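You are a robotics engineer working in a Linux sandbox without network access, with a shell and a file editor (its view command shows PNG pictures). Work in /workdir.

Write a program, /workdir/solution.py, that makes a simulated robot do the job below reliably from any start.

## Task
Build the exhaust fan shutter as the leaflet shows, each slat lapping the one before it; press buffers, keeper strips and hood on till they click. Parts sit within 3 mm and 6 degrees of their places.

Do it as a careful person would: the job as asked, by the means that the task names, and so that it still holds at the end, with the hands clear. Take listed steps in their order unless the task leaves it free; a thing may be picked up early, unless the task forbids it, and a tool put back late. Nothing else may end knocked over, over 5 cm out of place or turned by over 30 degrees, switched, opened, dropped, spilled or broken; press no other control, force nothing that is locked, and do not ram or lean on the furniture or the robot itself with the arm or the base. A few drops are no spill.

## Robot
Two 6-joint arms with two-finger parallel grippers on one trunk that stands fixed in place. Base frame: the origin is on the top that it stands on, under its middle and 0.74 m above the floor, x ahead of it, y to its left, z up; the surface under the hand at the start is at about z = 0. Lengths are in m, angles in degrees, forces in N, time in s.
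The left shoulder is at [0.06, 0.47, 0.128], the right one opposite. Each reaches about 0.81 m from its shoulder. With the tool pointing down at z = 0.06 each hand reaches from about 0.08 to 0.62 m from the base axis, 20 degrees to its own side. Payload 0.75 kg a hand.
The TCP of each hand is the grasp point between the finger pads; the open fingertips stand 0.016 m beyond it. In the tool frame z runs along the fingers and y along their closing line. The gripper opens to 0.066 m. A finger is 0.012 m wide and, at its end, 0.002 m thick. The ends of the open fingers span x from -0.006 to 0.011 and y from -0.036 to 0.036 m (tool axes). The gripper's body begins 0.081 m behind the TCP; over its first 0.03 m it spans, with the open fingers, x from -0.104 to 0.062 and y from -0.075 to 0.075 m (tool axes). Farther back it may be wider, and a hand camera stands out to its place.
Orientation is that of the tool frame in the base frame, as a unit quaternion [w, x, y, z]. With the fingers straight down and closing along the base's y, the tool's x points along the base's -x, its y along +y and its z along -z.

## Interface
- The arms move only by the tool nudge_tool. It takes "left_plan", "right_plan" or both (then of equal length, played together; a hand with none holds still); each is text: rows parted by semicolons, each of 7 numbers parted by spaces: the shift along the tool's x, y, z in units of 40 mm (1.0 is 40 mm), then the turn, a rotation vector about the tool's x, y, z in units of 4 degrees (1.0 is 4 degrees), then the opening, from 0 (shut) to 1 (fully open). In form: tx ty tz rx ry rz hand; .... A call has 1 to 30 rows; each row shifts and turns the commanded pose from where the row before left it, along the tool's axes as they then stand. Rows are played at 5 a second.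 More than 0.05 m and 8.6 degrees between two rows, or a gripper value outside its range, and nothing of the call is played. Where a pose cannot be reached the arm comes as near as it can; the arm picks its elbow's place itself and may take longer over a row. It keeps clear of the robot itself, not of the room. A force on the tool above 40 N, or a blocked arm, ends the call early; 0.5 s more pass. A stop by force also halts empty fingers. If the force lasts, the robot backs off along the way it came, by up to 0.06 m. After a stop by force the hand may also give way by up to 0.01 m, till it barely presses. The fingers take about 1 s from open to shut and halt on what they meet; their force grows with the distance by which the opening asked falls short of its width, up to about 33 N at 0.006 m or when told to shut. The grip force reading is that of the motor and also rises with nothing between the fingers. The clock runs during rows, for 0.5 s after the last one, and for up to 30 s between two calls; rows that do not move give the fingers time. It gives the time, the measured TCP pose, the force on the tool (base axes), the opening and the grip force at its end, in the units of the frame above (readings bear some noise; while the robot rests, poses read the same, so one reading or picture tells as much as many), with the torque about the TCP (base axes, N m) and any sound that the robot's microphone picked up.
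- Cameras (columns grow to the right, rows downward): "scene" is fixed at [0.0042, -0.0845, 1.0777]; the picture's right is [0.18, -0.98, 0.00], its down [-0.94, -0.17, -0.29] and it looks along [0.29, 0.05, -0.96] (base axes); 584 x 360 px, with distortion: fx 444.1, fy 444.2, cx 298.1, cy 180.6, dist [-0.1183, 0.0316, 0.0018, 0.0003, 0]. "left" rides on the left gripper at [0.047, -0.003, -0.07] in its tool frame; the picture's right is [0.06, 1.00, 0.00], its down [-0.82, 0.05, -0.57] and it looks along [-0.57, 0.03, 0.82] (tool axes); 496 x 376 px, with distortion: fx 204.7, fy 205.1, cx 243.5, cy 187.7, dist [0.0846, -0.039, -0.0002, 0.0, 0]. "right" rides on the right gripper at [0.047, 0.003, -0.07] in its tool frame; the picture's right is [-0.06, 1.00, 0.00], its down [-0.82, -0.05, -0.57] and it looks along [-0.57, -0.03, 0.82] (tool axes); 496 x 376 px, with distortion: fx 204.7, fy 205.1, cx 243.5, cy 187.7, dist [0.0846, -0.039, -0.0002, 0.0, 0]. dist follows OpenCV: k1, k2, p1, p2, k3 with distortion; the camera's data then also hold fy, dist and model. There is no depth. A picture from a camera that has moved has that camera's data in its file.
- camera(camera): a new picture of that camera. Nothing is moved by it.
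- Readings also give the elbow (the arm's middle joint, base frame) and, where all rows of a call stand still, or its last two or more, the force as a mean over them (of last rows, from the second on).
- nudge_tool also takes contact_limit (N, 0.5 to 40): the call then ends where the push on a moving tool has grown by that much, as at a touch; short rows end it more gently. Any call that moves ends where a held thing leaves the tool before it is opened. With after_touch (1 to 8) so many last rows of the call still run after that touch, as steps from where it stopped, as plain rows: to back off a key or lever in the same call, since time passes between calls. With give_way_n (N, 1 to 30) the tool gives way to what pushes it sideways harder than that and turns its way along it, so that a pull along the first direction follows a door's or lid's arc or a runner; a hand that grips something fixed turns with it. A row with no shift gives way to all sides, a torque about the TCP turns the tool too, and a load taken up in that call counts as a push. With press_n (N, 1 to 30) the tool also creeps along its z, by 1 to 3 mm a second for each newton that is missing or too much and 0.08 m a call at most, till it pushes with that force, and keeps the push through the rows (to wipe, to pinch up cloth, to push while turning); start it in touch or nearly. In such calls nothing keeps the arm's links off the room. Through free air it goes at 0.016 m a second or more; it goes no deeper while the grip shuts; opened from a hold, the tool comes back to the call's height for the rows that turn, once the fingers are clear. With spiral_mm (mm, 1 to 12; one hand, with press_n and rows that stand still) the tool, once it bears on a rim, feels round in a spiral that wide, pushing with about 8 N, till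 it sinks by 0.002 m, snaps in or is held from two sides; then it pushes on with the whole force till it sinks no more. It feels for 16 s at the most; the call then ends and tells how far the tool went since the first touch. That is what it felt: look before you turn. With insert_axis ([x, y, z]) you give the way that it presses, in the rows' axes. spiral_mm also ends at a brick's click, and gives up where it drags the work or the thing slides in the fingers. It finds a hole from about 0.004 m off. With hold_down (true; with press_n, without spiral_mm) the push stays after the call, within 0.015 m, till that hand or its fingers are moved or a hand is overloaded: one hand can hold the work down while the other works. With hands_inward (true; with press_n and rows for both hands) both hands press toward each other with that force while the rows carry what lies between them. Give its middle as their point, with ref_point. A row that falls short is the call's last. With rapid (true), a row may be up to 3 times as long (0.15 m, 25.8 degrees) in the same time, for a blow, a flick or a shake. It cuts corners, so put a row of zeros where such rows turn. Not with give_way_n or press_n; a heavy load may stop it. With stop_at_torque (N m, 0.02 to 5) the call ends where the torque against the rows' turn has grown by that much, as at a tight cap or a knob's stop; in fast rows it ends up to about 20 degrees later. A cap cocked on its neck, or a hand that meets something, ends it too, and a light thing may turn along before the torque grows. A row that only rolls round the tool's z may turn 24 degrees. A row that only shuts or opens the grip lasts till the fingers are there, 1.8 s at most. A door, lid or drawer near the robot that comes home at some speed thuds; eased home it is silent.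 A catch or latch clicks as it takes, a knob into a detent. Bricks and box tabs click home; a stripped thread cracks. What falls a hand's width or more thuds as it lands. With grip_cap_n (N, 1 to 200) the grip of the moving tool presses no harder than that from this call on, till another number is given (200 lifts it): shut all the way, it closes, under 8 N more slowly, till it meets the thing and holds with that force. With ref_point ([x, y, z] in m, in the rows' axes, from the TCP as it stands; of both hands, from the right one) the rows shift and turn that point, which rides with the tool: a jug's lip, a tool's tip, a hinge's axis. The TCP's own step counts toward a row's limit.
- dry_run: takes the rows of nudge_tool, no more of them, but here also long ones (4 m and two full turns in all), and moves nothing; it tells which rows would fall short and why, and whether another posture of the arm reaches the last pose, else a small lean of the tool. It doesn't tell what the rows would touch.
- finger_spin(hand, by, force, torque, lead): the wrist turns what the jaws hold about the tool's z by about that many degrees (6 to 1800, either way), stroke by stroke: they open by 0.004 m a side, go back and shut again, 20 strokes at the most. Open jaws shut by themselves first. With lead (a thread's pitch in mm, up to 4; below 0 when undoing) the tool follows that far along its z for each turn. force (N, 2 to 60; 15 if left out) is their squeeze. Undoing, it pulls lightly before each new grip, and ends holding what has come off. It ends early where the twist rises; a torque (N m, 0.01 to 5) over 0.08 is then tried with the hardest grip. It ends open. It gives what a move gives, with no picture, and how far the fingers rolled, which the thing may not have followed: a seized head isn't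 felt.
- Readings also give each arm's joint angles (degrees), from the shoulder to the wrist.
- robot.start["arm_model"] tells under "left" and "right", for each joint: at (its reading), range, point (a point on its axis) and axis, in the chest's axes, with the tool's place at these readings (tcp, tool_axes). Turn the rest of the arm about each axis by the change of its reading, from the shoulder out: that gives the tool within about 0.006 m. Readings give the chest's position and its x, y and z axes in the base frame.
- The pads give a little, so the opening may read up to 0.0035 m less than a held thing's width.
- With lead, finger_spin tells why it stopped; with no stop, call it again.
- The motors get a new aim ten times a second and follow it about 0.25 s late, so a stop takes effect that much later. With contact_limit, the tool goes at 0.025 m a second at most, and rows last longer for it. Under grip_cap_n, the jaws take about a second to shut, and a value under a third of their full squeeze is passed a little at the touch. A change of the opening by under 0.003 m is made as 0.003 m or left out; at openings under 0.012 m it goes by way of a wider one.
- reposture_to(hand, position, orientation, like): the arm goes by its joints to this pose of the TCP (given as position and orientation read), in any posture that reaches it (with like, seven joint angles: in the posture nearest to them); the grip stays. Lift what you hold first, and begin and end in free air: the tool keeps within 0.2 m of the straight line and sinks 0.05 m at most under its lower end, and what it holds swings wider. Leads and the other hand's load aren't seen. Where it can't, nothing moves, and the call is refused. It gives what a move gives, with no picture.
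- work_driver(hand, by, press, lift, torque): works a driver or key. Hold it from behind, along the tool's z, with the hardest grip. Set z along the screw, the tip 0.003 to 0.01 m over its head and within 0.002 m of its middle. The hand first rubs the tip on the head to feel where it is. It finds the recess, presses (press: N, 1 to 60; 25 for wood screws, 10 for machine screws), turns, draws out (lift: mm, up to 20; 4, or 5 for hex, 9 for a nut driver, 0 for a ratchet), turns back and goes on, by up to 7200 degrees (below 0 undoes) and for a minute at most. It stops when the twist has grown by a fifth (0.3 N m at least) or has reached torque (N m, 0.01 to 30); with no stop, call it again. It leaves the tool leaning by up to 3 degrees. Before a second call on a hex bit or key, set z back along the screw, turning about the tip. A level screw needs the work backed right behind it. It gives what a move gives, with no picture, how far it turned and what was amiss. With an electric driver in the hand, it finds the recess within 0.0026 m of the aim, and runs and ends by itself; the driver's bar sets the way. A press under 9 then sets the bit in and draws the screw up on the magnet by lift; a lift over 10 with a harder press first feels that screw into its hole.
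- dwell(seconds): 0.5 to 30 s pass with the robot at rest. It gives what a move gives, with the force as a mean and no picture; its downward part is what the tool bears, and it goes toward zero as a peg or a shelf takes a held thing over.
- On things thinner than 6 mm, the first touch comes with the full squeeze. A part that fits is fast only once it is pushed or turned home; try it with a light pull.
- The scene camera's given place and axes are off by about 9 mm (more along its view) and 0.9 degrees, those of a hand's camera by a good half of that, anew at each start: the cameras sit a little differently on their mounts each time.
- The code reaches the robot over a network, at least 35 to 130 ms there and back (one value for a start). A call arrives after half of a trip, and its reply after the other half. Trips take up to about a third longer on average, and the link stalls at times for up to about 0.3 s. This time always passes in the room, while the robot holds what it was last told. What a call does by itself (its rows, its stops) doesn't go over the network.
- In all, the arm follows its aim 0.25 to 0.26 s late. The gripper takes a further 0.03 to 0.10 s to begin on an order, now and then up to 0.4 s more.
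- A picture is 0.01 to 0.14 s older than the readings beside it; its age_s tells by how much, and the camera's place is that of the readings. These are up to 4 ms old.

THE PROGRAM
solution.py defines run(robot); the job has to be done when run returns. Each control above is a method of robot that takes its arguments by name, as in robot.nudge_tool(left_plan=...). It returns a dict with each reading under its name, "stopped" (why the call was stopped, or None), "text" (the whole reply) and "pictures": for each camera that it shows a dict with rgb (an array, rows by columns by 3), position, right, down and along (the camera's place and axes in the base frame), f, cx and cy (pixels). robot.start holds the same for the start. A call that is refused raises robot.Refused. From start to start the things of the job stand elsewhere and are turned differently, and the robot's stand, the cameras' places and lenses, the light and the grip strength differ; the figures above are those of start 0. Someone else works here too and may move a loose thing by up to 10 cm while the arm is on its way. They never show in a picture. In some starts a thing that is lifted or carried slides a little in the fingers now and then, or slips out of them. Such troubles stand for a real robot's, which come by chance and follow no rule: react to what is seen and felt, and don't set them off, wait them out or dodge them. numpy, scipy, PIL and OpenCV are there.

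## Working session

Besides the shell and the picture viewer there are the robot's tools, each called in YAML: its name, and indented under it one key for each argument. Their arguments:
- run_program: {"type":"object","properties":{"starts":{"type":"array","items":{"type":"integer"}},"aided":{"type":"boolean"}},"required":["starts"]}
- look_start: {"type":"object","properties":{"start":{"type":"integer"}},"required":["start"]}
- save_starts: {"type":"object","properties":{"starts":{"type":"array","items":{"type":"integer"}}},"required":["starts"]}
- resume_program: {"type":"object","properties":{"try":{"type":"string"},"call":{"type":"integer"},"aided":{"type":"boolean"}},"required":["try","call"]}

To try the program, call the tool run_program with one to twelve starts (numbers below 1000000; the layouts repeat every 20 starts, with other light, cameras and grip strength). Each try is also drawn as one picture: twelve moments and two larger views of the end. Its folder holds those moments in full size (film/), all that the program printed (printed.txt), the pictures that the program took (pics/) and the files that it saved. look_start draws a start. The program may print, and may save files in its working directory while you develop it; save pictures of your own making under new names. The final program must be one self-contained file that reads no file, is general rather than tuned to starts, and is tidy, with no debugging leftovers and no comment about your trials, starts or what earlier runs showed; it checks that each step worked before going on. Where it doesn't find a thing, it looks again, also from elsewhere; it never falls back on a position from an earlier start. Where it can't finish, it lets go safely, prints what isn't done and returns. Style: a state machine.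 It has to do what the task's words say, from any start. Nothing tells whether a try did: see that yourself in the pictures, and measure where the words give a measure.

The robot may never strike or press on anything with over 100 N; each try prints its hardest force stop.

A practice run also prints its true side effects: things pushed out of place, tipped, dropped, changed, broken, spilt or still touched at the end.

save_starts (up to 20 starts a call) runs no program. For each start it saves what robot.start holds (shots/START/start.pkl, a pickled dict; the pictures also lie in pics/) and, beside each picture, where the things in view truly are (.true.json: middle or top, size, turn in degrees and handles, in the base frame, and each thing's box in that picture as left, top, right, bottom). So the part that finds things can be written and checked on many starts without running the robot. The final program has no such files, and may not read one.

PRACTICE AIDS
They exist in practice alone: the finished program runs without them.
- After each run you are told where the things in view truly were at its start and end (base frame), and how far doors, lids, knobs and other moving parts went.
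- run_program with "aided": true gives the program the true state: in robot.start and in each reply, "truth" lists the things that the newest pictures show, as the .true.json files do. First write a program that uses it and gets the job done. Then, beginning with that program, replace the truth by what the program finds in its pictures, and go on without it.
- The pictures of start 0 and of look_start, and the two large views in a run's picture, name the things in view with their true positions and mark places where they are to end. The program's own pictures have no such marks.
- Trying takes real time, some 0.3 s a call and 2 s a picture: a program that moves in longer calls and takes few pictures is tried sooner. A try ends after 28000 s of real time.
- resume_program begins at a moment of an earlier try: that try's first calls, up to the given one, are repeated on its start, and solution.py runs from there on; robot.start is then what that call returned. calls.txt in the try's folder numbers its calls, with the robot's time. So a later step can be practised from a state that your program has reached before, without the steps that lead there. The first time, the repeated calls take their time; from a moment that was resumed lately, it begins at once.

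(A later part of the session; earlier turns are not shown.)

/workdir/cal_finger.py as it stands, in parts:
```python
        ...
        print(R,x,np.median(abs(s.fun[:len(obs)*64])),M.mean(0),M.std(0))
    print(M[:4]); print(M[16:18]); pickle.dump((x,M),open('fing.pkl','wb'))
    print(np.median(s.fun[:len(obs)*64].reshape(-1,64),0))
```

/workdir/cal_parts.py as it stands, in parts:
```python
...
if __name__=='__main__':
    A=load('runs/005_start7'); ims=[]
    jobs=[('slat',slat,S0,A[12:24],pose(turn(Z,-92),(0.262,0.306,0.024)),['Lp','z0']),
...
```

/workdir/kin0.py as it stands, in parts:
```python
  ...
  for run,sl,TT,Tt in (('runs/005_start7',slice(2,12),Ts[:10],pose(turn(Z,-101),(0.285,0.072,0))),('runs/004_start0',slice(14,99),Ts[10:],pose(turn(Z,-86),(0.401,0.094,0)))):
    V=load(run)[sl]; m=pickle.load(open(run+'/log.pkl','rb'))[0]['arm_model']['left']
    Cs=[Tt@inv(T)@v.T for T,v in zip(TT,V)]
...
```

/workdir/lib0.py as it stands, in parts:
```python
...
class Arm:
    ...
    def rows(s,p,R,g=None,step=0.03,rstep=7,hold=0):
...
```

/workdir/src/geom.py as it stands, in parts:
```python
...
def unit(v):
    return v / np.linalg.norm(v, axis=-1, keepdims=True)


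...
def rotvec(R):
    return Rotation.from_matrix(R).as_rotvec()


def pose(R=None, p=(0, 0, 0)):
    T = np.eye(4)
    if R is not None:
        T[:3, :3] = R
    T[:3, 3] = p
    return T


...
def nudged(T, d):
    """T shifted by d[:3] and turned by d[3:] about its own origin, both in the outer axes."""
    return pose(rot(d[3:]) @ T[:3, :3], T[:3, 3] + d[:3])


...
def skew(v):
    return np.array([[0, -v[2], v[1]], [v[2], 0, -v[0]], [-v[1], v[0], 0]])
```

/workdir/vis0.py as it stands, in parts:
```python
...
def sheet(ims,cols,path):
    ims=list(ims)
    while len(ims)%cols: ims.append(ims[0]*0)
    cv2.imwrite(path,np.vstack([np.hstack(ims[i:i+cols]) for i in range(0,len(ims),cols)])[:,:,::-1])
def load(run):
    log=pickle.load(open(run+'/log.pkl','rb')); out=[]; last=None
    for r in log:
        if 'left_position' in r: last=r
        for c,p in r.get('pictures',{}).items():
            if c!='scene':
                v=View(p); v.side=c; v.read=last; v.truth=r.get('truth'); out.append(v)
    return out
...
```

View /workdir/start0/pics/000_scene.png

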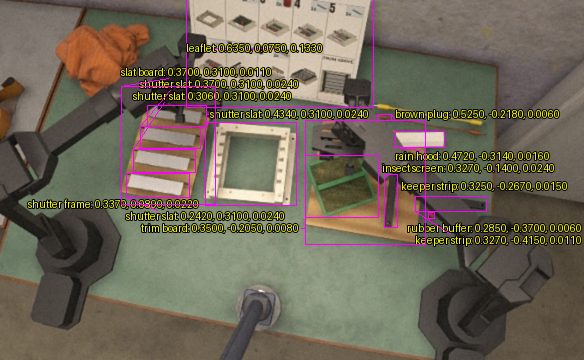

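```bash
cd /workdir; ls runs/005_start7/pics/*.png | wc -l; python3 - <<'E'
from vis0 import *
A=load('runs/005_start7')
ims=[]
for i in (2,12,15,16,29,35,38,41,49):
    im=A[i].rgb.copy(); cv2.putText(im,str(i),(4,16),0,0.6,(255,255,0),2); ims.append(im)
sheet(ims,3,'v/m.png')
E
```

```text
64
```

View /workdir/v/m.png

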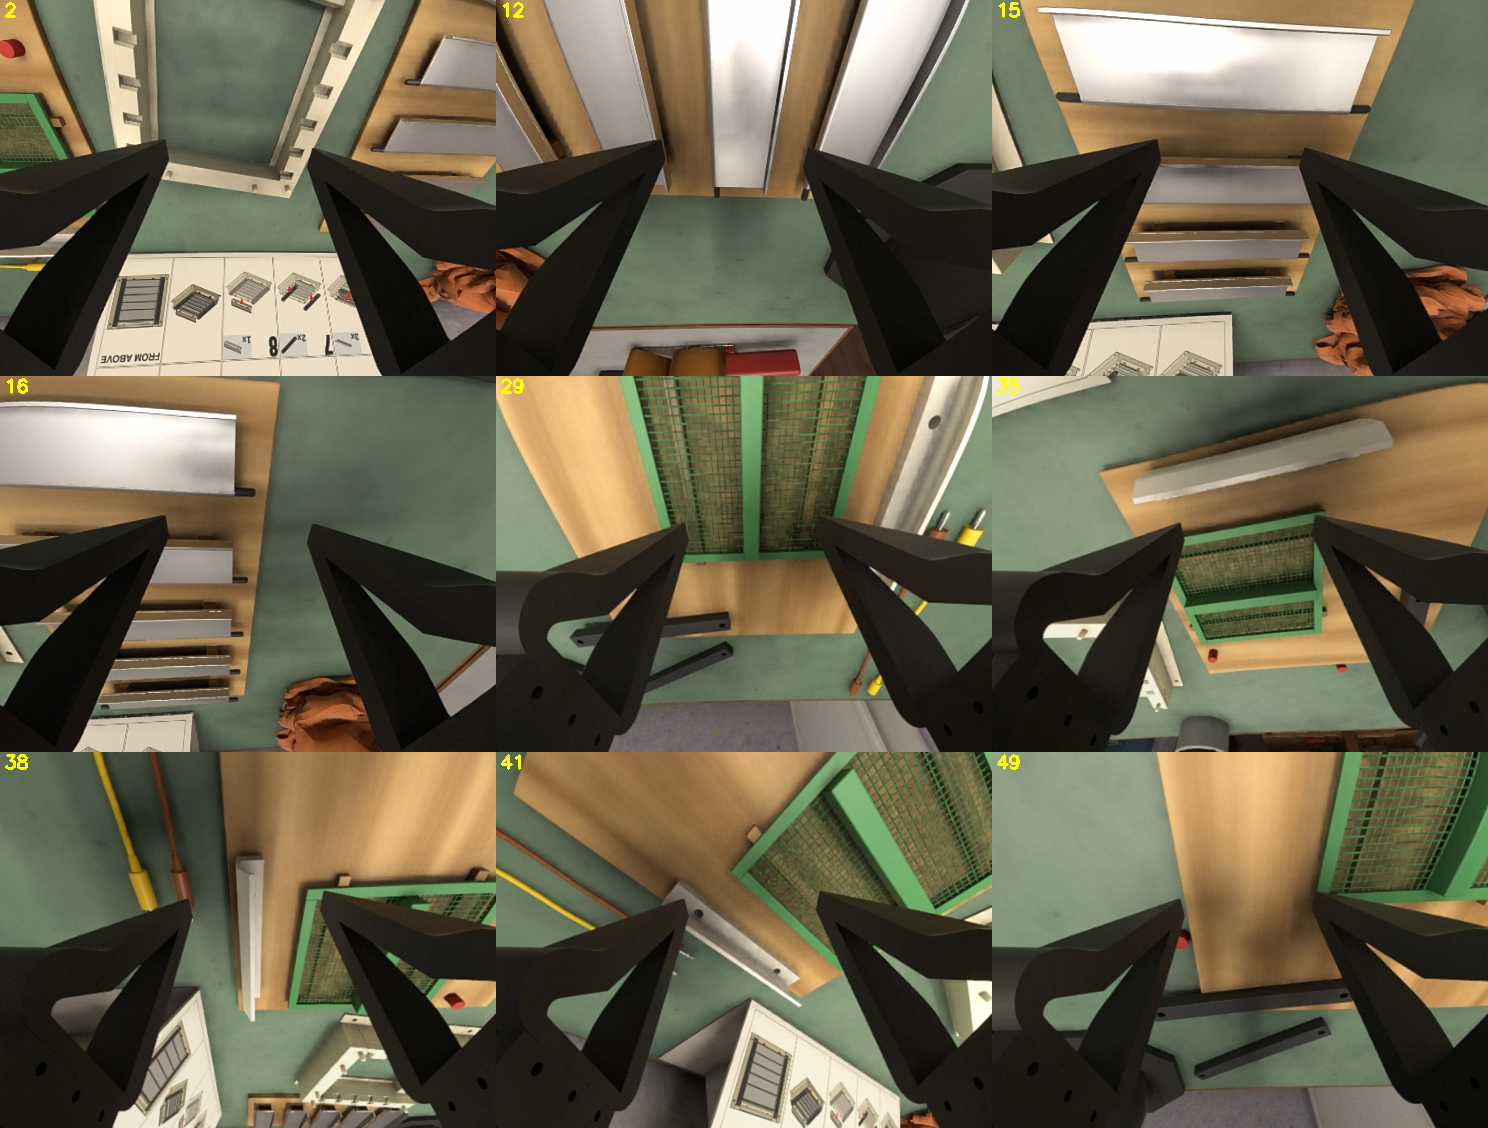

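```bash
cd /workdir; python3 - <<'E'
from vis0 import *
np.set_printoptions(linewidth=200,suppress=True,precision=2)
def mat(rgb):
    a=cv2.GaussianBlur(rgb,(0,0),1.5)[::3,::3].reshape(-1,3).astype(float)+1
    u=np.log(a[:,0]/a[:,1]); w=np.log(a[:,2]/a[:,1])
    m=(u<-0.05)&(u>-0.6)&(w<0.05)&(w>-0.35)&(a[:,1]>60)
    k=(u>0.15)&(u<0.5)&(w<-0.3)&(w>-0.75)&(a[:,0]>110)
    return np.median(a[m],0),np.median(u[m]),np.median(w[m]),np.median(a[k],0),np.median(u[k]),np.median(w[k])
for s in range(0,20):
    d=pickle.load(open(f'shots/{s}/start.pkl','rb'))
    print(s,*[ '%s %s %.2f %.2f | %s %.2f %.2f ||'%((c[0],)+mat(d['pictures'][c]['rgb'])) for c in ('left','right')])
A=load('runs/005_start7')
for i in range(2,60,4): print(i,A[i].side,'%s %.2f %.2f | %s %.2f %.2f'%mat(A[i].rgb), A[i].rgb[195:205,20:40].mean((0,1)), A[i].rgb.mean())
E
```

```text
0 l [104. 118.  93.] -0.11 -0.23 | [148. 111.  70.] 0.27 -0.46 || r [102. 117.  95.] -0.13 -0.21 | [153. 115.  71.] 0.28 -0.48 ||
1 l [101. 114.  94.] -0.11 -0.19 | [146. 112.  72.] 0.26 -0.44 || r [82. 97. 78.] -0.14 -0.21 | [139. 108.  68.] 0.26 -0.46 ||
2 l [114. 126. 101.] -0.10 -0.21 | [161. 122.  78.] 0.28 -0.45 || r [113. 132. 108.] -0.15 -0.19 | [190. 151.  98.] 0.23 -0.42 ||
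3 l [105. 118.  96.] -0.11 -0.21 | [161. 122.  78.] 0.27 -0.44 || r [112. 124. 102.] -0.11 -0.20 | [166. 126.  81.] 0.27 -0.45 ||
4 l [ 98. 114.  91.] -0.14 -0.22 | [141. 111.  70.] 0.24 -0.46 || r [115. 135. 107.] -0.15 -0.22 | [170. 133.  82.] 0.24 -0.48 ||
5 l [87. 99. 78.] -0.12 -0.23 | [133. 101.  62.] 0.27 -0.48 || r [102. 118.  96.] -0.14 -0.20 | [161. 125.  80.] 0.25 -0.44 ||
6 l [ 97. 111.  90.] -0.12 -0.20 | [142. 110.  71.] 0.25 -0.43 || r [ 94. 111.  93.] -0.16 -0.18 | [159. 125.  81.] 0.24 -0.43 ||
7 l [101. 114.  93.] -0.12 -0.21 | [150. 115.  73.] 0.26 -0.45 || r [ 97. 113.  90.] -0.14 -0.22 | [164. 128.  80.] 0.25 -0.46 ||
8 l [105. 118.  96.] -0.11 -0.21 | [151. 114.  74.] 0.27 -0.43 || r [ 99. 117.  95.] -0.16 -0.21 | [166. 131.  83.] 0.24 -0.46 ||
9 l [ 98. 116.  96.] -0.16 -0.18 | [144. 113.  74.] 0.23 -0.42 || r [ 85. 102.  86.] -0.17 -0.17 | [140. 111.  74.] 0.23 -0.41 ||
10 l [100. 113.  90.] -0.12 -0.22 | [151. 116.  72.] 0.27 -0.47 || r [102. 119.  95.] -0.14 -0.22 | [176. 138.  86.] 0.25 -0.46 ||
11 l [101. 115.  95.] -0.12 -0.19 | [152. 118.  76.] 0.26 -0.42 || r [106. 124. 102.] -0.14 -0.19 | [171. 135.  87.] 0.23 -0.44 ||
12 l [102. 118. 101.] -0.15 -0.15 | [157. 125.  84.] 0.23 -0.39 || r [100. 122. 105.] -0.19 -0.15 | [179. 147.  99.] 0.20 -0.39 ||
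13 l [ 98. 112.  92.] -0.12 -0.19 | [148. 115.  73.] 0.25 -0.44 || r [ 96. 107.  85.] -0.11 -0.23 | [168. 127.  80.] 0.28 -0.45 ||
14 l [ 99. 112.  95.] -0.12 -0.17 | [145. 111.  73.] 0.26 -0.41 || r [104. 123. 104.] -0.16 -0.17 | [167. 132.  88.] 0.24 -0.41 ||
15 l [137. 156. 129.] -0.12 -0.18 | [201. 159. 105.] 0.24 -0.42 || r [118. 140. 116.] -0.16 -0.17 | [192. 153. 100.] 0.23 -0.42 ||
16 l [108. 122.  96.] -0.11 -0.23 | [161. 124.  78.] 0.26 -0.46 || r [127.  149.  123.5] -0.15 -0.18 | [197. 158. 103.] 0.22 -0.42 ||
17 l [115. 130. 107.] -0.12 -0.19 | [165. 128.  84.] 0.26 -0.41 || r [104. 119.  96.] -0.12 -0.21 | [175. 134.  86.] 0.26 -0.43 ||
18 l [108. 125. 104.] -0.14 -0.18 | [161.  127.   83.5] 0.24 -0.41 || r [ 87. 101.  87.] -0.15 -0.14 | [144. 113.  75.] 0.24 -0.39 ||
19 l [ 99. 114.  93.] -0.13 -0.20 | [142. 110.  71.] 0.25 -0.43 || r [105. 125. 106.] -0.17 -0.16 | [157.  126.   83.5] 0.22 -0.41 ||
2 left [106. 119.  98.] -0.11 -0.20 | [173. 133.  83.] 0.26 -0.46 [29.16 26.91 22.54] 104.49678277282086
6 left [107. 120.  99.] -0.11 -0.19 | [179. 137.  85.] 0.26 -0.47 [21.02 20.36 15.99] 83.74741191946923
10 left [112. 128. 104.] -0.13 -0.20 | [172. 130.  80.] 0.27 -0.47 [29.66 26.54 21.72] 103.63561863703958
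14 left [126. 142. 115.] -0.12 -0.20 | [154. 117.  75.] 0.26 -0.45 [31.68 29.21 24.68] 108.7290487016701
18 left [113. 130. 105.] -0.14 -0.21 | [139. 108.  71.] 0.25 -0.44 [27.82 24.66 19.32] 98.04027432223748
22 left [117. 133. 109.] -0.13 -0.20 | [147. 113.  74.] 0.26 -0.43 [28.18 25.22 19.62] 91.62519839567605
26 left [105. 120.  97.] -0.13 -0.21 | [158. 123.  81.] 0.25 -0.42 [35.92 34.38 29.57] 88.25879554163807
30 right [118. 135. 108.] -0.13 -0.22 | [164. 126.  76.] 0.26 -0.49 [57.4  57.55 45.77] 95.15067168554107
34 right [141. 161. 129.] -0.13 -0.22 | [193. 151.  97.] 0.25 -0.44 [52.86 51.01 36.82] 105.78628317318692
38 right [ 97. 112.  90.] -0.14 -0.22 | [181. 142.  91.] 0.25 -0.44 [38.43 40.77 32.  ] 87.23035525337451
42 right [103. 119.  95.] -0.15 -0.22 | [177. 139.  87.] 0.25 -0.47 [38.76 40.51 31.  ] 92.35039714882178
46 right [104. 122.  97.] -0.15 -0.22 | [163. 127.  80.] 0.25 -0.45 [64.94 57.26 39.63] 82.44711057252346
50 right [ 97. 111.  90.] -0.15 -0.22 | [201. 156.  99.] 0.25 -0.45 [32.6  35.81 28.73] 86.65011403283002
54 right [127. 143. 118.] -0.12 -0.20 | [158. 122.  78.] 0.26 -0.44 [49.59 47.08 30.95] 87.43702814001372
58 right [105. 122.  98.] -0.14 -0.22 | [222. 173. 111.] 0.24 -0.44 [32.55 31.73 26.35] 95.6301743737131
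```

```bash
cd /workdir; python3 - <<'E'
from vis0 import *
A=load('runs/005_start7')
ims=[]
for i in (25,26,27):
    im=(255*(A[i].rgb/255.)**0.6).astype(np.uint8); cv2.putText(im,str(i),(4,16),0,0.6,(255,255,0),2); ims.append(im)
for i in (-5,-4,-2):
    im=(255*(A[i].rgb/255.)**0.6).astype(np.uint8); cv2.putText(im,str(i),(4,16),0,0.6,(255,255,0),2); ims.append(im)
sheet(ims,3,'v/m.png')
print([ (A[i].read['left_gripper_width'],A[i].read['right_gripper_width']) for i in (24,25,26,27,28,-5,-4,-3,-2,-1)])
import pickle
print(pickle.load(open('runs/005_start7/log.pkl','rb'))[0]['arm_model'])
x,M=pickle.load(open('fing.pkl','rb')); print(x,M[:2])
E
```

```text
[(0.05, 0.066), (0.033, 0.066), (0.017, 0.066), (0.0, 0.066), (0.066, 0.066), (0.066, 0.05), (0.066, 0.033), (0.066, 0.016), (0.066, 0.0), (0.066, 0.066)]
{'left': {'at': [52.44, 18.52, 0.0, 66.51, 0.0, 96.0, 52.02], 'range': [[-175.0, 175.0], [-104.0, 70.0], [0.0, 0.0], [2.0, 178.0], [-175.0, 175.0], [-105.0, 126.0], [-175.0, 175.0]], 'point': [[0.06, 0.47, -0.048], [0.06, 0.47, 0.0], [0.06, 0.47, 0.0], [0.1525, 0.3497, 0.2656], [0.274, 0.1917, 0.2829], [0.3347, 0.1128, 0.2915], [0.3336, 0.1143, 0.1868]], 'axis': [[0.0, 0.0, -1.0], [0.7927, 0.6096, 0.0], [0.0, 0.0, 0.0], [0.7927, 0.6096, 0.0], [-0.6073, 0.7897, -0.0865], [0.7927, 0.6096, 0.0], [0.011, -0.0143, 0.9998]], 'slides': [False, False, False, False, False, False, False], 'tcp': [0.3326, 0.1156, 0.0918], 'tool_axes': [[-0.9999, 0.0064, 0.0103], [0.0066, 0.9999, 0.0142], [-0.0102, 0.0143, -0.9998]]}, 'right': {'at': [41.5, 10.22, 0.0, 78.3, 0.04, 92.41, 41.22], 'range': [[-175.0, 175.0], [-104.0, 70.0], [0.0, 0.0], [2.0, 178.0], [-175.0, 175.0], [-105.0, 126.0], [-175.0, 175.0]], 'point': [[0.06, -0.47, -0.048], [0.06, -0.47, 0.0], [0.06, -0.47, 0.0], [0.1438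, -0.3959, 0.2847], [0.2935, -0.2634, 0.2899], [0.3684, -0.1972, 0.2925], [0.367, -0.1983, 0.1877]], 'axis': [[0.0, 0.0, 1.0], [-0.6626, 0.749, 0.0], [0.0, 0.0, 0.0], [-0.6626, 0.749, 0.0], [0.7487, 0.6624, 0.0258], [-0.6626, 0.749, 0.0007], [-0.0126, -0.0103, -0.9999]], 'slides': [False, False, False, False, False, False, False], 'tcp': [0.3659, -0.1992, 0.0927], 'tool_axes': [[-0.9999, -0.004, 0.0119], [-0.0042, 0.9999, -0.0102], [-0.0119, -0.0103, -0.9999]]}}
[ 2.36705848e+00  1.23199921e+01  1.43513169e+01 -2.04477713e+01
  4.63616680e+00 -4.16905108e-04  0.00000000e+00  2.25114625e+00] [[-3.83920845  1.20772771 -1.47645153 -0.72126625 -0.18492858 -0.21246737]
 [-0.56929157 -6.16832173 -9.7650398  -0.10060085 -0.1127766  -0.06078014]]
```

View /workdir/v/m.png

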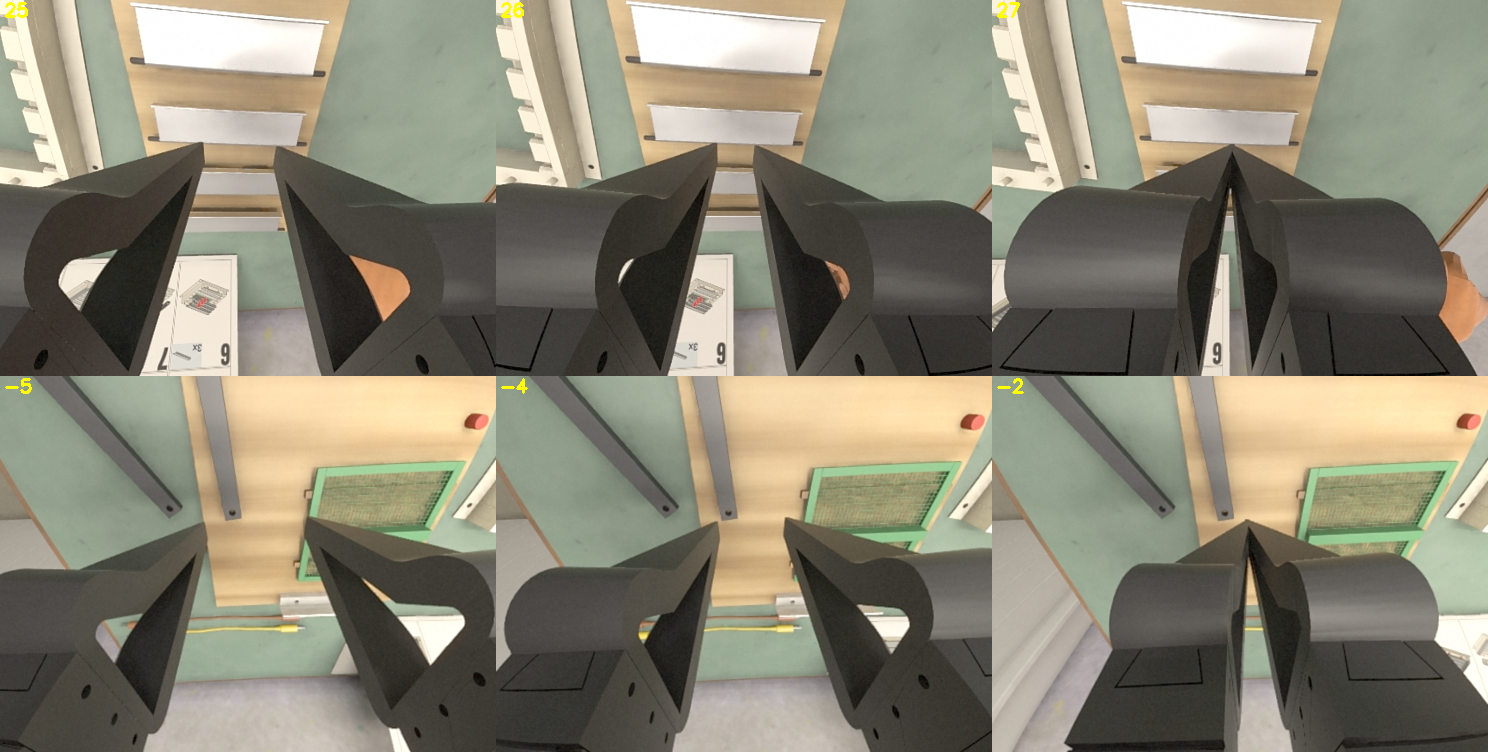

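```bash
cd /workdir; cat > src/kin.py <<'E'
from src.geom import *

JOINTS = [0, 1, 3, 4, 5, 6]
DOWN = np.diag([-1.0, 1.0, -1.0])


class Chain:
    """An arm's joints as the robot describes them. Angles are in radians."""

    def __init__(self, model, chest):
        self.zero = np.radians(model["at"])[JOINTS]
        self.range = np.radians(model["range"])[JOINTS]
        self.points = np.array(model["point"])[JOINTS] + chest
        self.axes = unit(np.array(model["axis"])[JOINTS])
        self.cross = np.array([skew(a) for a in self.axes])
        self.tool = pose(Rotation.from_matrix(np.array(model["tool_axes"]).T).as_matrix(), np.array(model["tcp"]) + chest)

    def links(self, q):
        """The tool's pose, and a point and the direction of each joint's axis."""
        R, p, points, axes = np.eye(3), np.zeros(3), [], []
        for angle, point, axis, K in zip(q - self.zero, self.points, self.axes, self.cross):
            points.append(R @ point + p)
            axes.append(R @ axis)
            R = R @ (np.eye(3) + np.sin(angle) * K + (1 - np.cos(angle)) * K @ K)
            p = points[-1] - R @ point
        return pose(R, p) @ self.tool, np.array(points), np.array(axes)

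    def forward(self, q):
        return self.links(q)[0]

    def jacobian(self, q):
        T, points, axes = self.links(q)
        return np.c_[np.cross(axes, T[:3, 3] - points), axes].T

    def inverse(self, T, q):
        """The joint angles near q that bring the tool to T, or None."""
        weight = np.array([1, 1, 1, 0.2, 0.2, 0.2])
        for _ in range(25):
            now, points, axes = self.links(q)
            miss = gap(T, now) * weight
            if np.abs(miss).max() < 1e-6:
                return q
            J = np.c_[np.cross(axes, now[:3, 3] - points), axes].T * weight[:, None]
            step = np.linalg.solve(J.T @ J + 1e-6 * np.eye(6), J.T @ miss)
            q = q + step * min(1, 0.5 / np.abs(step).max())
        return None

    def weight_torque(self, q):
        """The torque of the arm's own weight about each joint."""
        T, p, axes = self.links(q)
        masses = [(1, (p[1] + p[2]) / 2, 0.8), (2, (p[2] + p[3]) / 2, 0.35), (3, (p[3] + p[4]) / 2, 0.35),
                  (5, T[:3, 3] - 0.11 * T[:3, 2], 0.7)]
        return sum((np.arange(6) <= link) * (axes * np.cross(at - p, -9.81 * kg * Z)).sum(1) for link, at, kg in masses)
E
python3 - <<'E'
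from src.kin import *
import pickle
np.set_printoptions(linewidth=200,suppress=True,precision=2)
log=pickle.load(open('runs/005_start7/log.pkl','rb'))
for side in ('left','right'):
    c=Chain(log[0]['arm_model'][side],log[0]['chest position']); E=[]
    for r in log:
        if side+'_position' in r:
            q=r[side+'_orientation']; T=pose(Rotation.from_quat([q[1],q[2],q[3],q[0]]).as_matrix(),r[side+'_position'])
            E.append(gap(T,c.forward(np.radians(r[side+'_joint angles'])[JOINTS]))*[1e3,1e3,1e3,57.3,57.3,57.3])
    E=np.array(E); print(E.mean(0),E.std(0),abs(E).max(0))
print(log[5]['text']); print([ (k,v) for k,v in log[4].get('pictures',log[5].get('pictures',{}))['left'].items() if k!='rgb'] if 0 else '')
for r in log[1:8]:
    if r.get('pictures'): print({k:v for k,v in r['pictures']['left'].items() if k!='rgb'}); print(r['text']); break
print(log[3]['left_position'],log[3]['left_orientation'])
E
head -c 900 runs/005_start7/calls.txt
```

```text
[ 0.14 -0.17  0.08 -0.03  0.01  0.02] [0.21 0.16 0.23 0.07 0.05 0.06] [0.73 0.46 0.64 0.17 0.14 0.15]
[ 0.13 -0.06  0.04  0.   -0.01 -0.01] [0.26 0.18 0.23 0.05 0.06 0.07] [0.85 0.52 0.71 0.14 0.12 0.13]
t: 4.9
left_position: [0.2254, 0.0704, 0.1336]
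left_orientation: [-0.001, 0.001, 1.0, 0.008]
left_wrist_force: [1.5, -3.3, -0.7]
left_torque: [0.05, 0.03, 0.02]
left_gripper_width: 0.066
left_grasp_force: 0.0
left_joint angles: [67.6, 16.6, 0.0, 85.9, -0.2, 78.4, 67.5]
left_elbow: [0.114, 0.338, 0.3989]
right_position: [0.2978, -0.2977, 0.1489]
right_orientation: [-0.001, -0.001, 1.0, -0.002]
right_wrist_force: [2.0, 1.9, 0.5]
right_torque: [-0.02, 0.07, 0.02]
right_gripper_width: 0.066
right_grasp_force: 0.0
right_joint angles: [35.9, -10.0, 0.0, 116.5, 0.0, 73.8, 35.8]
right_elbow: [0.0649, -0.4659, 0.434]
left joints allow a turn about the tool's z of: [240.0, -100.0]
chest position: [-0.0001, 0.0001, 0.128]
chest axes: [[1.0, 0.0, 0.0], [0.0, 1.0, 0.0], [0.0, 0.0, 1.0]]

{'position': array([0.24, 0.07, 0.22]), 'right': array([-0.06,  1.  , -0.01]), 'down': array([0.81, 0.05, 0.58]), 'along': array([ 0.58,  0.03, -0.81]), 'f': 204.7, 'cx': 243.5, 'cy': 187.7, 'fy': 205.1, 'dist': array([ 0.08, -0.04, -0.  ,  0.  ,  0.  ]), 'model': 'radial', 'age_s': 0.041}
taken
[0.2854, 0.0718, 0.1461] [0.004, -0.001, 1.0, -0.004]
1 1.7 s nudge_tool
2 3.1 s nudge_tool
3 3.9 s nudge_tool
4 3.9 s camera
5 4.9 s nudge_tool
6 5.0 s camera
7 7.8 s nudge_tool
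8 7.9 s camera
9 9.1 s nudge_tool
10 9.2 s camera
11 12.0 s nudge_tool
12 12.1 s camera
13 13.1 s nudge_tool
14 13.2 s camera
15 15.0 s nudge_tool
16 15.1 s camera
17 17.9 s nudge_tool
18 17.9 s camera
19 20.7 s nudge_tool
20 20.8 s camera
21 22.6 s nudge_tool
22 22.7 s camera
23 25.5 s nudge_tool
24 28.3 s nudge_tool
25 28.4 s camera
26 29.8 s nudge_tool
27 29.9 s camera
28 31.2 s nudge_tool
29 31.3 s camera
30 34.1 s nudge_tool
31 34.2 s camera
32 35.6 s nudge_tool
33 35.7 s camera
34 37.1 s nudge_tool
35 37.2 s camera
36 40.0 s nudge_tool
37 40.1 s camera
38 41.5 s nudge_tool
39 41.5 s camera
40 42.9 s nudge_tool
41 43.0 s camera
42 45.8 s nudge_tool
43 45.9 s camera
44 47.3 s nudge_tool
45 47.4 s camera
46 48.8 s nudge_tool
47 48.9 s camera
48 53.9 s nudge_tool
```

```bash
cd /workdir; cat > solution.py <<'E'
import sys; sys.path.insert(0,'/workdir')
from src.kin import *
import pickle
def tool(r,side):
    q=r[side+'_orientation']; return pose(Rotation.from_quat([q[1],q[2],q[3],q[0]]).as_matrix(),r[side+'_position'])
def run(robot):
    S=robot.start; rng=np.random.default_rng(0); log=[]
    ch={s:Chain(S['arm_model'][s],S['chest position']) for s in ('left','right')}
    cmd={s:tool(S,s) for s in ch}; qc={s:ch[s].inverse(cmd[s],ch[s].zero) for s in ch}
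    def go(Ts,tag,n=None,hold=0):
        n=n or int(max(max(np.linalg.norm(gap(Ts[s],cmd[s])[:3])/0.03,np.linalg.norm(gap(Ts[s],cmd[s])[3:])/0.13) for s in Ts))+1
        kw={}; path={s:[] for s in Ts}
        for s in Ts:
            d=gap(Ts[s],cmd[s]); T0=cmd[s]; rows=[]
            for i in range(1,n+1+hold):
                T=nudged(T0,d*min(i,n)/n); D=inv(cmd[s])@T; rows.append(' '.join('%.6f'%v for v in np.r_[D[:3,3]/0.04,np.degrees(rotvec(D[:3,:3]))/4,1])); cmd[s]=T
                qc[s]=ch[s].inverse(T,qc[s]); path[s].append(qc[s])
            kw[s+'_plan']=';'.join(rows)
        r=robot.nudge_tool(**kw)
        if 'reach' in r['text'] or r['stopped']: print(tag,r['text'][:200])
        log.append(dict(tag=tag,path=path,cmd=dict(cmd),r={k:v for k,v in r.items() if k!='pictures'}))
    for P in ({'left':(0.23,0.12,0.1),'right':(0.23,-0.12,0.1)},{'left':(0.3,0.3,0.1),'right':(0.3,-0.3,0.1)},{'left':(0.52,0.2,0.1),'right':(0.5,-0.2,0.1)}):
        T0={s:pose(DOWN,P[s]) for s in ch}
        go(T0,'big'); q0=dict(qc)
        if P['left'][0]<0.25:
            for a in list(np.arange(0,1.01,0.125))+list(np.arange(0.875,-1.01,-0.125))+list(np.arange(-0.875,0.01,0.125)):
                go({s:ch[s].forward(q0[s]+a*np.radians([1.2,1.2,1.2,2.4,2.4,2.4])*[1,-1,-1,1,1,1]) for s in ch},'ramp')
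            go(dict(cmd),'wait',hold=15)
        for k in range(22):
            sc=rng.choice([0.3,1,2])
            go({s:ch[s].forward(q0[s]+sc*np.radians(rng.uniform(-1,1,6)*[1.5,1.5,1.5,3,3,3])) for s in ch},'rand',n=int(rng.choice([2,4]))+int(sc>1))
            if k%7==0: go(dict(cmd),'wait',hold=3)
    pickle.dump((S['arm_model'],{k:v for k,v in S.items() if k!='pictures'},log),open('log.pkl','wb'))
E
```

```text
(no output)
```

run_program:
  starts: [0,7,12]

```text
start 0: the program ran to its end; ended at 139 s after 115 calls; force stops 0; side effects: none; picture: runs/006_start0/film.png
truly, at the start (base frame, m): shutter frame middle [0.337, 0.089, 0.022], turned -85.0 degrees; shutter slat middle [0.242, 0.31, 0.024], turned -90.0 degrees; shutter slat middle [0.306, 0.31, 0.024], turned -90.0 degrees; shutter slat middle [0.37, 0.31, 0.024], turned -90.0 degrees; shutter slat middle [0.434, 0.31, 0.024], turned -90.0 degrees; shutter slat middle [0.498, 0.31, 0.024], turned -90.0 degrees; insect screen middle [0.327, -0.14, 0.024], turned -61.0 degrees; rubber buffer middle [0.462, -0.103, 0.015], turned -167.0 degrees; rubber buffer middle [0.285, -0.37, 0.006], turned -96.0 degrees; keeper strip middle [0.325, -0.267, 0.015], turned -90.0 degrees; keeper strip middle [0.327, -0.415, 0.011], turned -178.0 degrees; rain hood middle [0.472, -0.314, 0.016], turned -78.0 degrees; trim board middle [0.35, -0.205, 0.008], turned -90.0 degrees; slat board middle [0.37, 0.31, 0.011], turned -90.0 degrees; brown plug middle [0.525, -0.218, 0.006], turned 0.0 degrees; leaflet middle [0.635, 0.075, 0.133], turned -90.0 degrees
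truly, at the end (base frame, m): shutter frame middle [0.337, 0.089, 0.022], turned -85.0 degrees; shutter slat middle [0.242, 0.31, 0.024], turned -90.0 degrees; shutter slat middle [0.306, 0.31, 0.024], turned -90.0 degrees; shutter slat middle [0.37, 0.31, 0.024], turned -90.0 degrees; shutter slat middle [0.434, 0.31, 0.024], turned -90.0 degrees; shutter slat middle [0.498, 0.31, 0.024], turned -90.0 degrees; insect screen middle [0.327, -0.14, 0.024], turned -61.0 degrees; rubber buffer middle [0.462, -0.103, 0.015], turned -167.0 degrees; rubber buffer middle [0.285, -0.37, 0.006], turned -96.0 degrees; keeper strip middle [0.325, -0.267, 0.015], turned -90.0 degrees; keeper strip middle [0.327, -0.415, 0.011], turned -178.0 degrees; rain hood middle [0.472, -0.314, 0.016], turned -78.0 degrees; brown plug middle [0.525, -0.218, 0.006], turned 0.0 degrees; yellow plug middle [0.554, -0.218, 0.006], turned 0.0 degrees; leaflet middle [0.635, 0.075, 0.133], turned -90.0 degrees; brown lead middle [0.525, -0.345, 0.003]

start 7: the program ran to its end; ended at 140 s after 115 calls; force stops 0; side effects: none; picture: runs/006_start7/film.png
truly, at the start (base frame, m): shutter frame middle [0.285, 0.072, 0.022], turned -101.0 degrees; shutter slat middle [0.198, 0.308, 0.024], turned -92.0 degrees; shutter slat middle [0.262, 0.306, 0.024], turned -92.0 degrees; shutter slat middle [0.326, 0.305, 0.024], turned -92.0 degrees; shutter slat middle [0.39, 0.303, 0.024], turned -92.0 degrees; shutter slat middle [0.454, 0.301, 0.024], turned -92.0 degrees; insect screen middle [0.365, -0.155, 0.024], turned -90.0 degrees; rubber buffer middle [0.263, -0.091, 0.015], turned -37.0 degrees; keeper strip middle [0.263, -0.416, 0.006], turned -58.0 degrees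; keeper strip middle [0.254, -0.315, 0.015], turned -84.0 degrees; rain hood middle [0.475, -0.175, 0.027], turned -90.0 degrees; trim board middle [0.35, -0.205, 0.008], turned -90.0 degrees; brown plug middle [0.525, -0.218, 0.006], turned 0.0 degrees; slat board middle [0.326, 0.305, 0.011], turned -92.0 degrees; yellow plug middle [0.554, -0.218, 0.006], turned 0.0 degrees; brown lead middle [0.525, -0.345, 0.003]
truly, at the end (base frame, m): shutter frame middle [0.285, 0.072, 0.022], turned -101.0 degrees; shutter slat middle [0.198, 0.308, 0.024], turned -92.0 degrees; shutter slat middle [0.262, 0.306, 0.024], turned -92.0 degrees; shutter slat middle [0.326, 0.305, 0.024], turned -92.0 degrees; shutter slat middle [0.39, 0.303, 0.024], turned -92.0 degrees; shutter slat middle [0.454, 0.301, 0.024], turned -92.0 degrees; insect screen middle [0.365, -0.155, 0.024], turned -90.0 degrees; rubber buffer middle [0.263, -0.091, 0.015], turned -37.0 degrees; keeper strip middle [0.263, -0.416, 0.006], turned -58.0 degrees; keeper strip middle [0.254, -0.315, 0.015], turned -84.0 degrees; rain hood middle [0.475, -0.175, 0.027], turned -90.0 degrees; brown plug middle [0.525, -0.218, 0.006], turned 0.0 degrees; yellow plug middle [0.554, -0.218, 0.006], turned 0.0 degrees; leaflet middle [0.634, 0.102, 0.133], turned -92.0 degrees; brown lead middle [0.525, -0.345, 0.003]; trim board middle [0.35, -0.205, 0.008], turned -90.0 degrees

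start 12: the program ran to its end; ended at 136 s after 115 calls; force stops 0; side effects: shutter leaflet is still touched; picture: runs/006_start12/film.png
truly, at the start (base frame, m): shutter frame middle [0.336, 0.028, 0.022], turned -96.0 degrees; shutter slat middle [0.159, 0.257, 0.024], turned -88.0 degrees; shutter slat middle [0.223, 0.259, 0.024], turned -88.0 degrees; shutter slat middle [0.287, 0.262, 0.024], turned -88.0 degrees; shutter slat middle [0.351, 0.265, 0.024], turned -88.0 degrees; shutter slat middle [0.415, 0.267, 0.024], turned -88.0 degrees; insect screen middle [0.314, -0.203, 0.024], turned -92.0 degrees; keeper strip middle [0.297, -0.313, 0.015], turned 79.0 degrees; keeper strip middle [0.259, -0.452, 0.011], turned 157.0 degrees; rain hood middle [0.495, -0.249, 0.011], turned -35.0 degrees; trim board middle [0.298, -0.252, 0.008], turned -92.0 degrees; slat board middle [0.288, 0.262, 0.011], turned -88.0 degrees; brown plug middle [0.473, -0.271, 0.006], turned -2.0 degrees; leaflet middle [0.585, 0.025, 0.133], turned -90.0 degrees; yellow plug middle [0.501, -0.272, 0.006], turned -2.0 degrees; brown lead middle [0.468, -0.398, 0.003]
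truly, at the end (base frame, m): shutter frame middle [0.336, 0.028, 0.022], turned -96.0 degrees; shutter slat middle [0.159, 0.257, 0.024], turned -88.0 degrees; shutter slat middle [0.223, 0.259, 0.024], turned -88.0 degrees; shutter slat middle [0.287, 0.262, 0.024], turned -88.0 degrees; shutter slat middle [0.351, 0.265, 0.024], turned -88.0 degrees; shutter slat middle [0.415, 0.267, 0.024], turned -88.0 degrees; insect screen middle [0.314, -0.203, 0.024], turned -92.0 degrees; keeper strip middle [0.297, -0.313, 0.015], turned 79.0 degrees; keeper strip middle [0.259, -0.452, 0.011], turned 157.0 degrees; rain hood middle [0.495, -0.249, 0.011], turned -35.0 degrees; yellow plug middle [0.501, -0.272, 0.006], turned -2.0 degrees; brown plug middle [0.473, -0.271, 0.006], turned -2.0 degrees; leaflet middle [0.606, 0.018, 0.134], turned -90.0 degrees; yellow lead middle [0.497, -0.399, 0.003]; brown lead middle [0.468, -0.398, 0.003]; trim board middle [0.298, -0.252, 0.008], turned -92.0 degrees
```

```bash
cd /workdir; cat > an_fric.py <<'E'
from src.kin import *
import pickle,sys
np.set_printoptions(linewidth=200,suppress=True,precision=2)
def tool(r,side):
    q=r[side+'_orientation']; return pose(Rotation.from_quat([q[1],q[2],q[3],q[0]]).as_matrix(),r[side+'_position'])
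def qm(c,r,s):
    q=np.radians(r[s+'_joint angles'])[JOINTS]; return c.inverse(tool(r,s),q)
def get(st,s):
    m,S,log=pickle.load(open(f'runs/006_start{st}/log.pkl','rb')); c=Chain(m[s],S['chest position'])
    return c,log,np.degrees([l['path'][s][-1] for l in log]),np.degrees([qm(c,l['r'],s) for l in log])
if __name__=='__main__':
    c,log,C,M=get(0,'left')
    for i in range(0,48):
        if i<36 and i%2: continue
        print(log[i]['tag'],C[i]-C[0],'|',M[i]-C[0],'|',C[i]-M[i],log[i]['r']['left_wrist_force'],log[i]['r']['t'])
E
python3 an_fric.py
```

```text
big [0. 0. 0. 0. 0. 0.] | [ 0.07 -0.82  0.21 -0.23 -0.01  0.04] | [-0.07  0.82 -0.21  0.23  0.01 -0.04] [0.6, -1.3, 1.9] 2.0
ramp [ 0.15 -0.15 -0.15  0.3   0.3   0.3 ] | [ 0.19 -0.67  0.31 -0.34 -0.05  0.32] | [-0.04  0.52 -0.46  0.64  0.35 -0.02] [-0.5, 2.0, 0.6] 3.5
ramp [ 0.45 -0.45 -0.45  0.9   0.9   0.9 ] | [ 0.48 -0.64 -0.08  0.22  0.81  0.97] | [-0.03  0.19 -0.37  0.68  0.09 -0.07] [-0.2, 3.6, -0.5] 5.2
ramp [ 0.75 -0.75 -0.75  1.5   1.5   1.5 ] | [ 0.7  -0.59 -0.19  1.    1.22  1.6 ] | [ 0.05 -0.16 -0.56  0.5   0.28 -0.1 ] [-0.8, 0.9, -2.3] 6.8
ramp [ 1.05 -1.05 -1.05  2.1   2.1   2.1 ] | [ 0.97 -0.66 -0.52  1.51  1.95  2.16] | [ 0.08 -0.39 -0.53  0.59  0.15 -0.06] [-0.8, 1.1, -1.5] 8.3
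ramp [ 1.05 -1.05 -1.05  2.1   2.1   2.1 ] | [ 1.08 -0.65 -0.66  2.12  2.21  2.29] | [-0.03 -0.4  -0.39 -0.02 -0.11 -0.19] [-0.4, 0.2, -0.8] 9.9
ramp [ 0.75 -0.75 -0.75  1.5   1.5   1.5 ] | [ 0.9  -0.67 -0.72  1.44  1.75  2.  ] | [-0.15 -0.08 -0.03  0.06 -0.25 -0.5 ] [-0.7, 0.2, 0.5] 11.4
ramp [ 0.45 -0.45 -0.45  0.9   0.9   0.9 ] | [ 0.69 -0.6  -0.83  0.6   1.31  1.16] | [-0.24  0.15  0.38  0.3  -0.41 -0.26] [-0.1, 0.2, 1.6] 13.1
ramp [ 0.15 -0.15 -0.15  0.3   0.3   0.3 ] | [ 0.26 -0.53 -0.45  0.15  0.41  0.55] | [-0.11  0.38  0.3   0.15 -0.11 -0.25] [-1.0, -0.4, 0.2] 14.7
ramp [-0.15  0.15  0.15 -0.3  -0.3  -0.3 ] | [-0.05 -0.16 -0.21 -0.45 -0.09 -0.23] | [-0.1   0.31  0.36  0.15 -0.21 -0.07] [0.4, -0.1, 0.8] 16.4
ramp [-0.45  0.45  0.45 -0.9  -0.9  -0.9 ] | [-0.19  0.12  0.   -1.05 -0.48 -0.7 ] | [-0.26  0.33  0.45  0.15 -0.42 -0.2 ] [-0.1, -0.7, 0.3] 18.0
ramp [-0.75  0.75  0.75 -1.5  -1.5  -1.5 ] | [-0.56  0.23  0.6  -1.56 -1.56 -1.21] | [-0.19  0.52  0.15  0.06  0.06 -0.29] [0.6, 0.4, 1.5] 19.7
ramp [-1.05  1.05  1.05 -2.1  -2.1  -2.1 ] | [-0.8   0.73  0.61 -2.23 -1.88 -1.85] | [-0.25  0.32  0.44  0.13 -0.22 -0.25] [-0.1, -1.4, 2.2] 21.2
ramp [-1.05  1.05  1.05 -2.1  -2.1  -2.1 ] | [-1.05  0.91  0.87 -2.46 -2.43 -1.99] | [ 0.    0.14  0.18  0.36  0.33 -0.11] [-0.5, -0.7, 0.7] 22.8
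ramp [-0.75  0.75  0.75 -1.5  -1.5  -1.5 ] | [-0.71  0.9   0.91 -2.13 -1.51 -1.11] | [-0.04 -0.15 -0.16  0.63  0.01 -0.39] [-0.8, 1.6, -0.8] 24.5
ramp [-0.45  0.45  0.45 -0.9  -0.9  -0.9 ] | [-0.53  0.93  0.84 -1.29 -1.2  -0.82] | [ 0.08 -0.48 -0.39  0.39  0.3  -0.08] [0.5, -0.7, -1.7] 26.0
ramp [-0.15  0.15  0.15 -0.3  -0.3  -0.3 ] | [-0.24  0.85  0.55 -0.83 -0.63 -0.26] | [ 0.09 -0.7  -0.4   0.53  0.33 -0.04] [-0.6, 1.0, -1.0] 27.7
wait [-0. -0. -0.  0.  0. -0.] | [ 0.01  0.78  0.06 -0.32  0.03  0.02] | [-0.01 -0.78 -0.06  0.32 -0.03 -0.02] [0.0, -0.5, -1.7] 32.2
wait [-1.38 -2.75 -2.9   3.76  4.95  1.28] | [-1.17 -1.94 -2.22  3.4   4.58  1.35] | [-0.21 -0.81 -0.68  0.36  0.37 -0.07] [-0.8, -0.1, -1.1] 35.2
rand [ 0.69 -0.97  1.09  0.25 -1.2  -0.46] | [ 0.54 -1.78  1.24  0.14 -1.31 -0.32] | [ 0.15  0.8  -0.15  0.11  0.11 -0.14] [0.9, 0.5, 2.0] 36.2
rand [ 1.44  0.56  0.45  1.13 -0.67 -2.19] | [ 1.16 -0.17  1.24  0.67 -1.02 -1.85] | [ 0.28  0.73 -0.78  0.46  0.35 -0.34] [-2.0, 2.4, -0.2] 37.6
rand [ 0.21 -0.53  0.28 -0.97 -0.65  2.34] | [ 0.46 -0.14  0.69 -1.11 -0.52  2.15] | [-0.24 -0.4  -0.41  0.14 -0.13  0.19] [-0.1, 1.0, -1.2] 38.6
rand [-2.65 -0.98 -2.1  -0.6   3.56 -3.23] | [-2.3  -0.17 -1.53 -1.14  3.2  -2.6 ] | [-0.34 -0.82 -0.57  0.55  0.35 -0.63] [0.0, -0.2, -2.0] 40.3
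rand [-1.8   2.65 -0.81 -4.73  1.55  5.13] | [-1.96  2.06 -1.11 -4.71  1.71  4.61] | [ 0.16  0.59  0.3  -0.03 -0.16  0.52] [0.8, -0.2, 1.3] 41.9
rand [-0.12  0.77 -0.01  0.18  1.71 -0.51] | [-0.23  1.74 -0.46 -0.26  1.8  -0.37] | [ 0.11 -0.97  0.45  0.43 -0.08 -0.15] [1.2, -2.6, 0.2] 43.2
rand [-2.91  2.18  2.89  5.49 -4.21  5.67] | [-2.75  1.91  2.14  4.93 -3.55  5.65] | [-0.16  0.28  0.74  0.56 -0.67  0.02] [-0.6, 0.0, 1.0] 45.0
wait [-2.91  2.18  2.89  5.49 -4.21  5.67] | [-2.72  1.97  2.11  4.88 -3.48  5.7 ] | [-0.19  0.21  0.77  0.61 -0.73 -0.03] [-0.6, 0.6, 0.9] 46.3
rand [ 0.23 -0.34  2.59 -5.51  2.78  1.37] | [ 0.24  0.63  2.32 -5.58  2.74  1.79] | [-0.01 -0.98  0.27  0.07  0.04 -0.42] [1.2, -2.3, -0.9] 47.5
rand [ 0.31 -0.39 -0.14 -0.13  0.84  0.11] | [ 0.25  0.01  0.7  -0.91  1.05  0.36] | [ 0.06 -0.4  -0.84  0.78 -0.21 -0.25] [0.9, 0.0, -0.7] 48.5
rand [ 0.32  1.86  0.36 -2.54 -1.05  3.82] | [ 0.42  1.33  0.39 -2.62 -0.53  3.74] | [-0.1   0.53 -0.02  0.08 -0.52  0.07] [-1.0, 0.5, 0.8] 50.1
```

```bash
cd /workdir; python3 -c "import matplotlib; print(matplotlib.__version__)"; python3 - <<'E'
from an_fric import *
im=np.full((6*170,6*250,3),255,np.uint8)
for k,(st,s) in enumerate([(a,b) for a in (0,7,12) for b in ('left','right')]):
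    c,log,C,M=get(st,s)
    for j in range(6):
        ox,oy=j*250,k*170; cv2.rectangle(im,(ox,oy),(ox+249,oy+169),(0,0,0)); cv2.line(im,(ox,oy+85),(ox+249,oy+85),(200,200,200))
        for g in (-0.5,0.5): cv2.line(im,(ox,int(oy+85-g*65)),(ox+249,int(oy+85-g*65)),(230,230,230))
        A=1.2 if j<3 else 2.4
        P=np.array([(ox+60+(C[i,j]-C[0,j])/A*55,oy+85-(C[i,j]-M[i,j])*65) for i in range(35)]).astype(np.int32)
        cv2.polylines(im,[P],False,(255,0,0),1,cv2.LINE_AA)
        for i in range(36,len(log)):
            if log[i]['tag']=='rand':
                d=M[i,j]-M[i-1,j]; reg=0 if i<61 else 1 if i<88 else 2
                cv2.circle(im,(int(ox+185+np.clip(d/A/2,-1,1)*55),int(oy+85-(C[i,j]-M[i,j])*65)),2,[(0,0,255),(0,160,0),(0,0,0)][reg],-1)
cv2.imwrite('v/m.png',im)
E
```

```text
Traceback (most recent call last):
  File "<string>", line 1, in <module>
    import matplotlib; print(matplotlib.__version__)
    ^^^^^^^^^^^^^^^^^
ModuleNotFoundError: No module named 'matplotlib'
```

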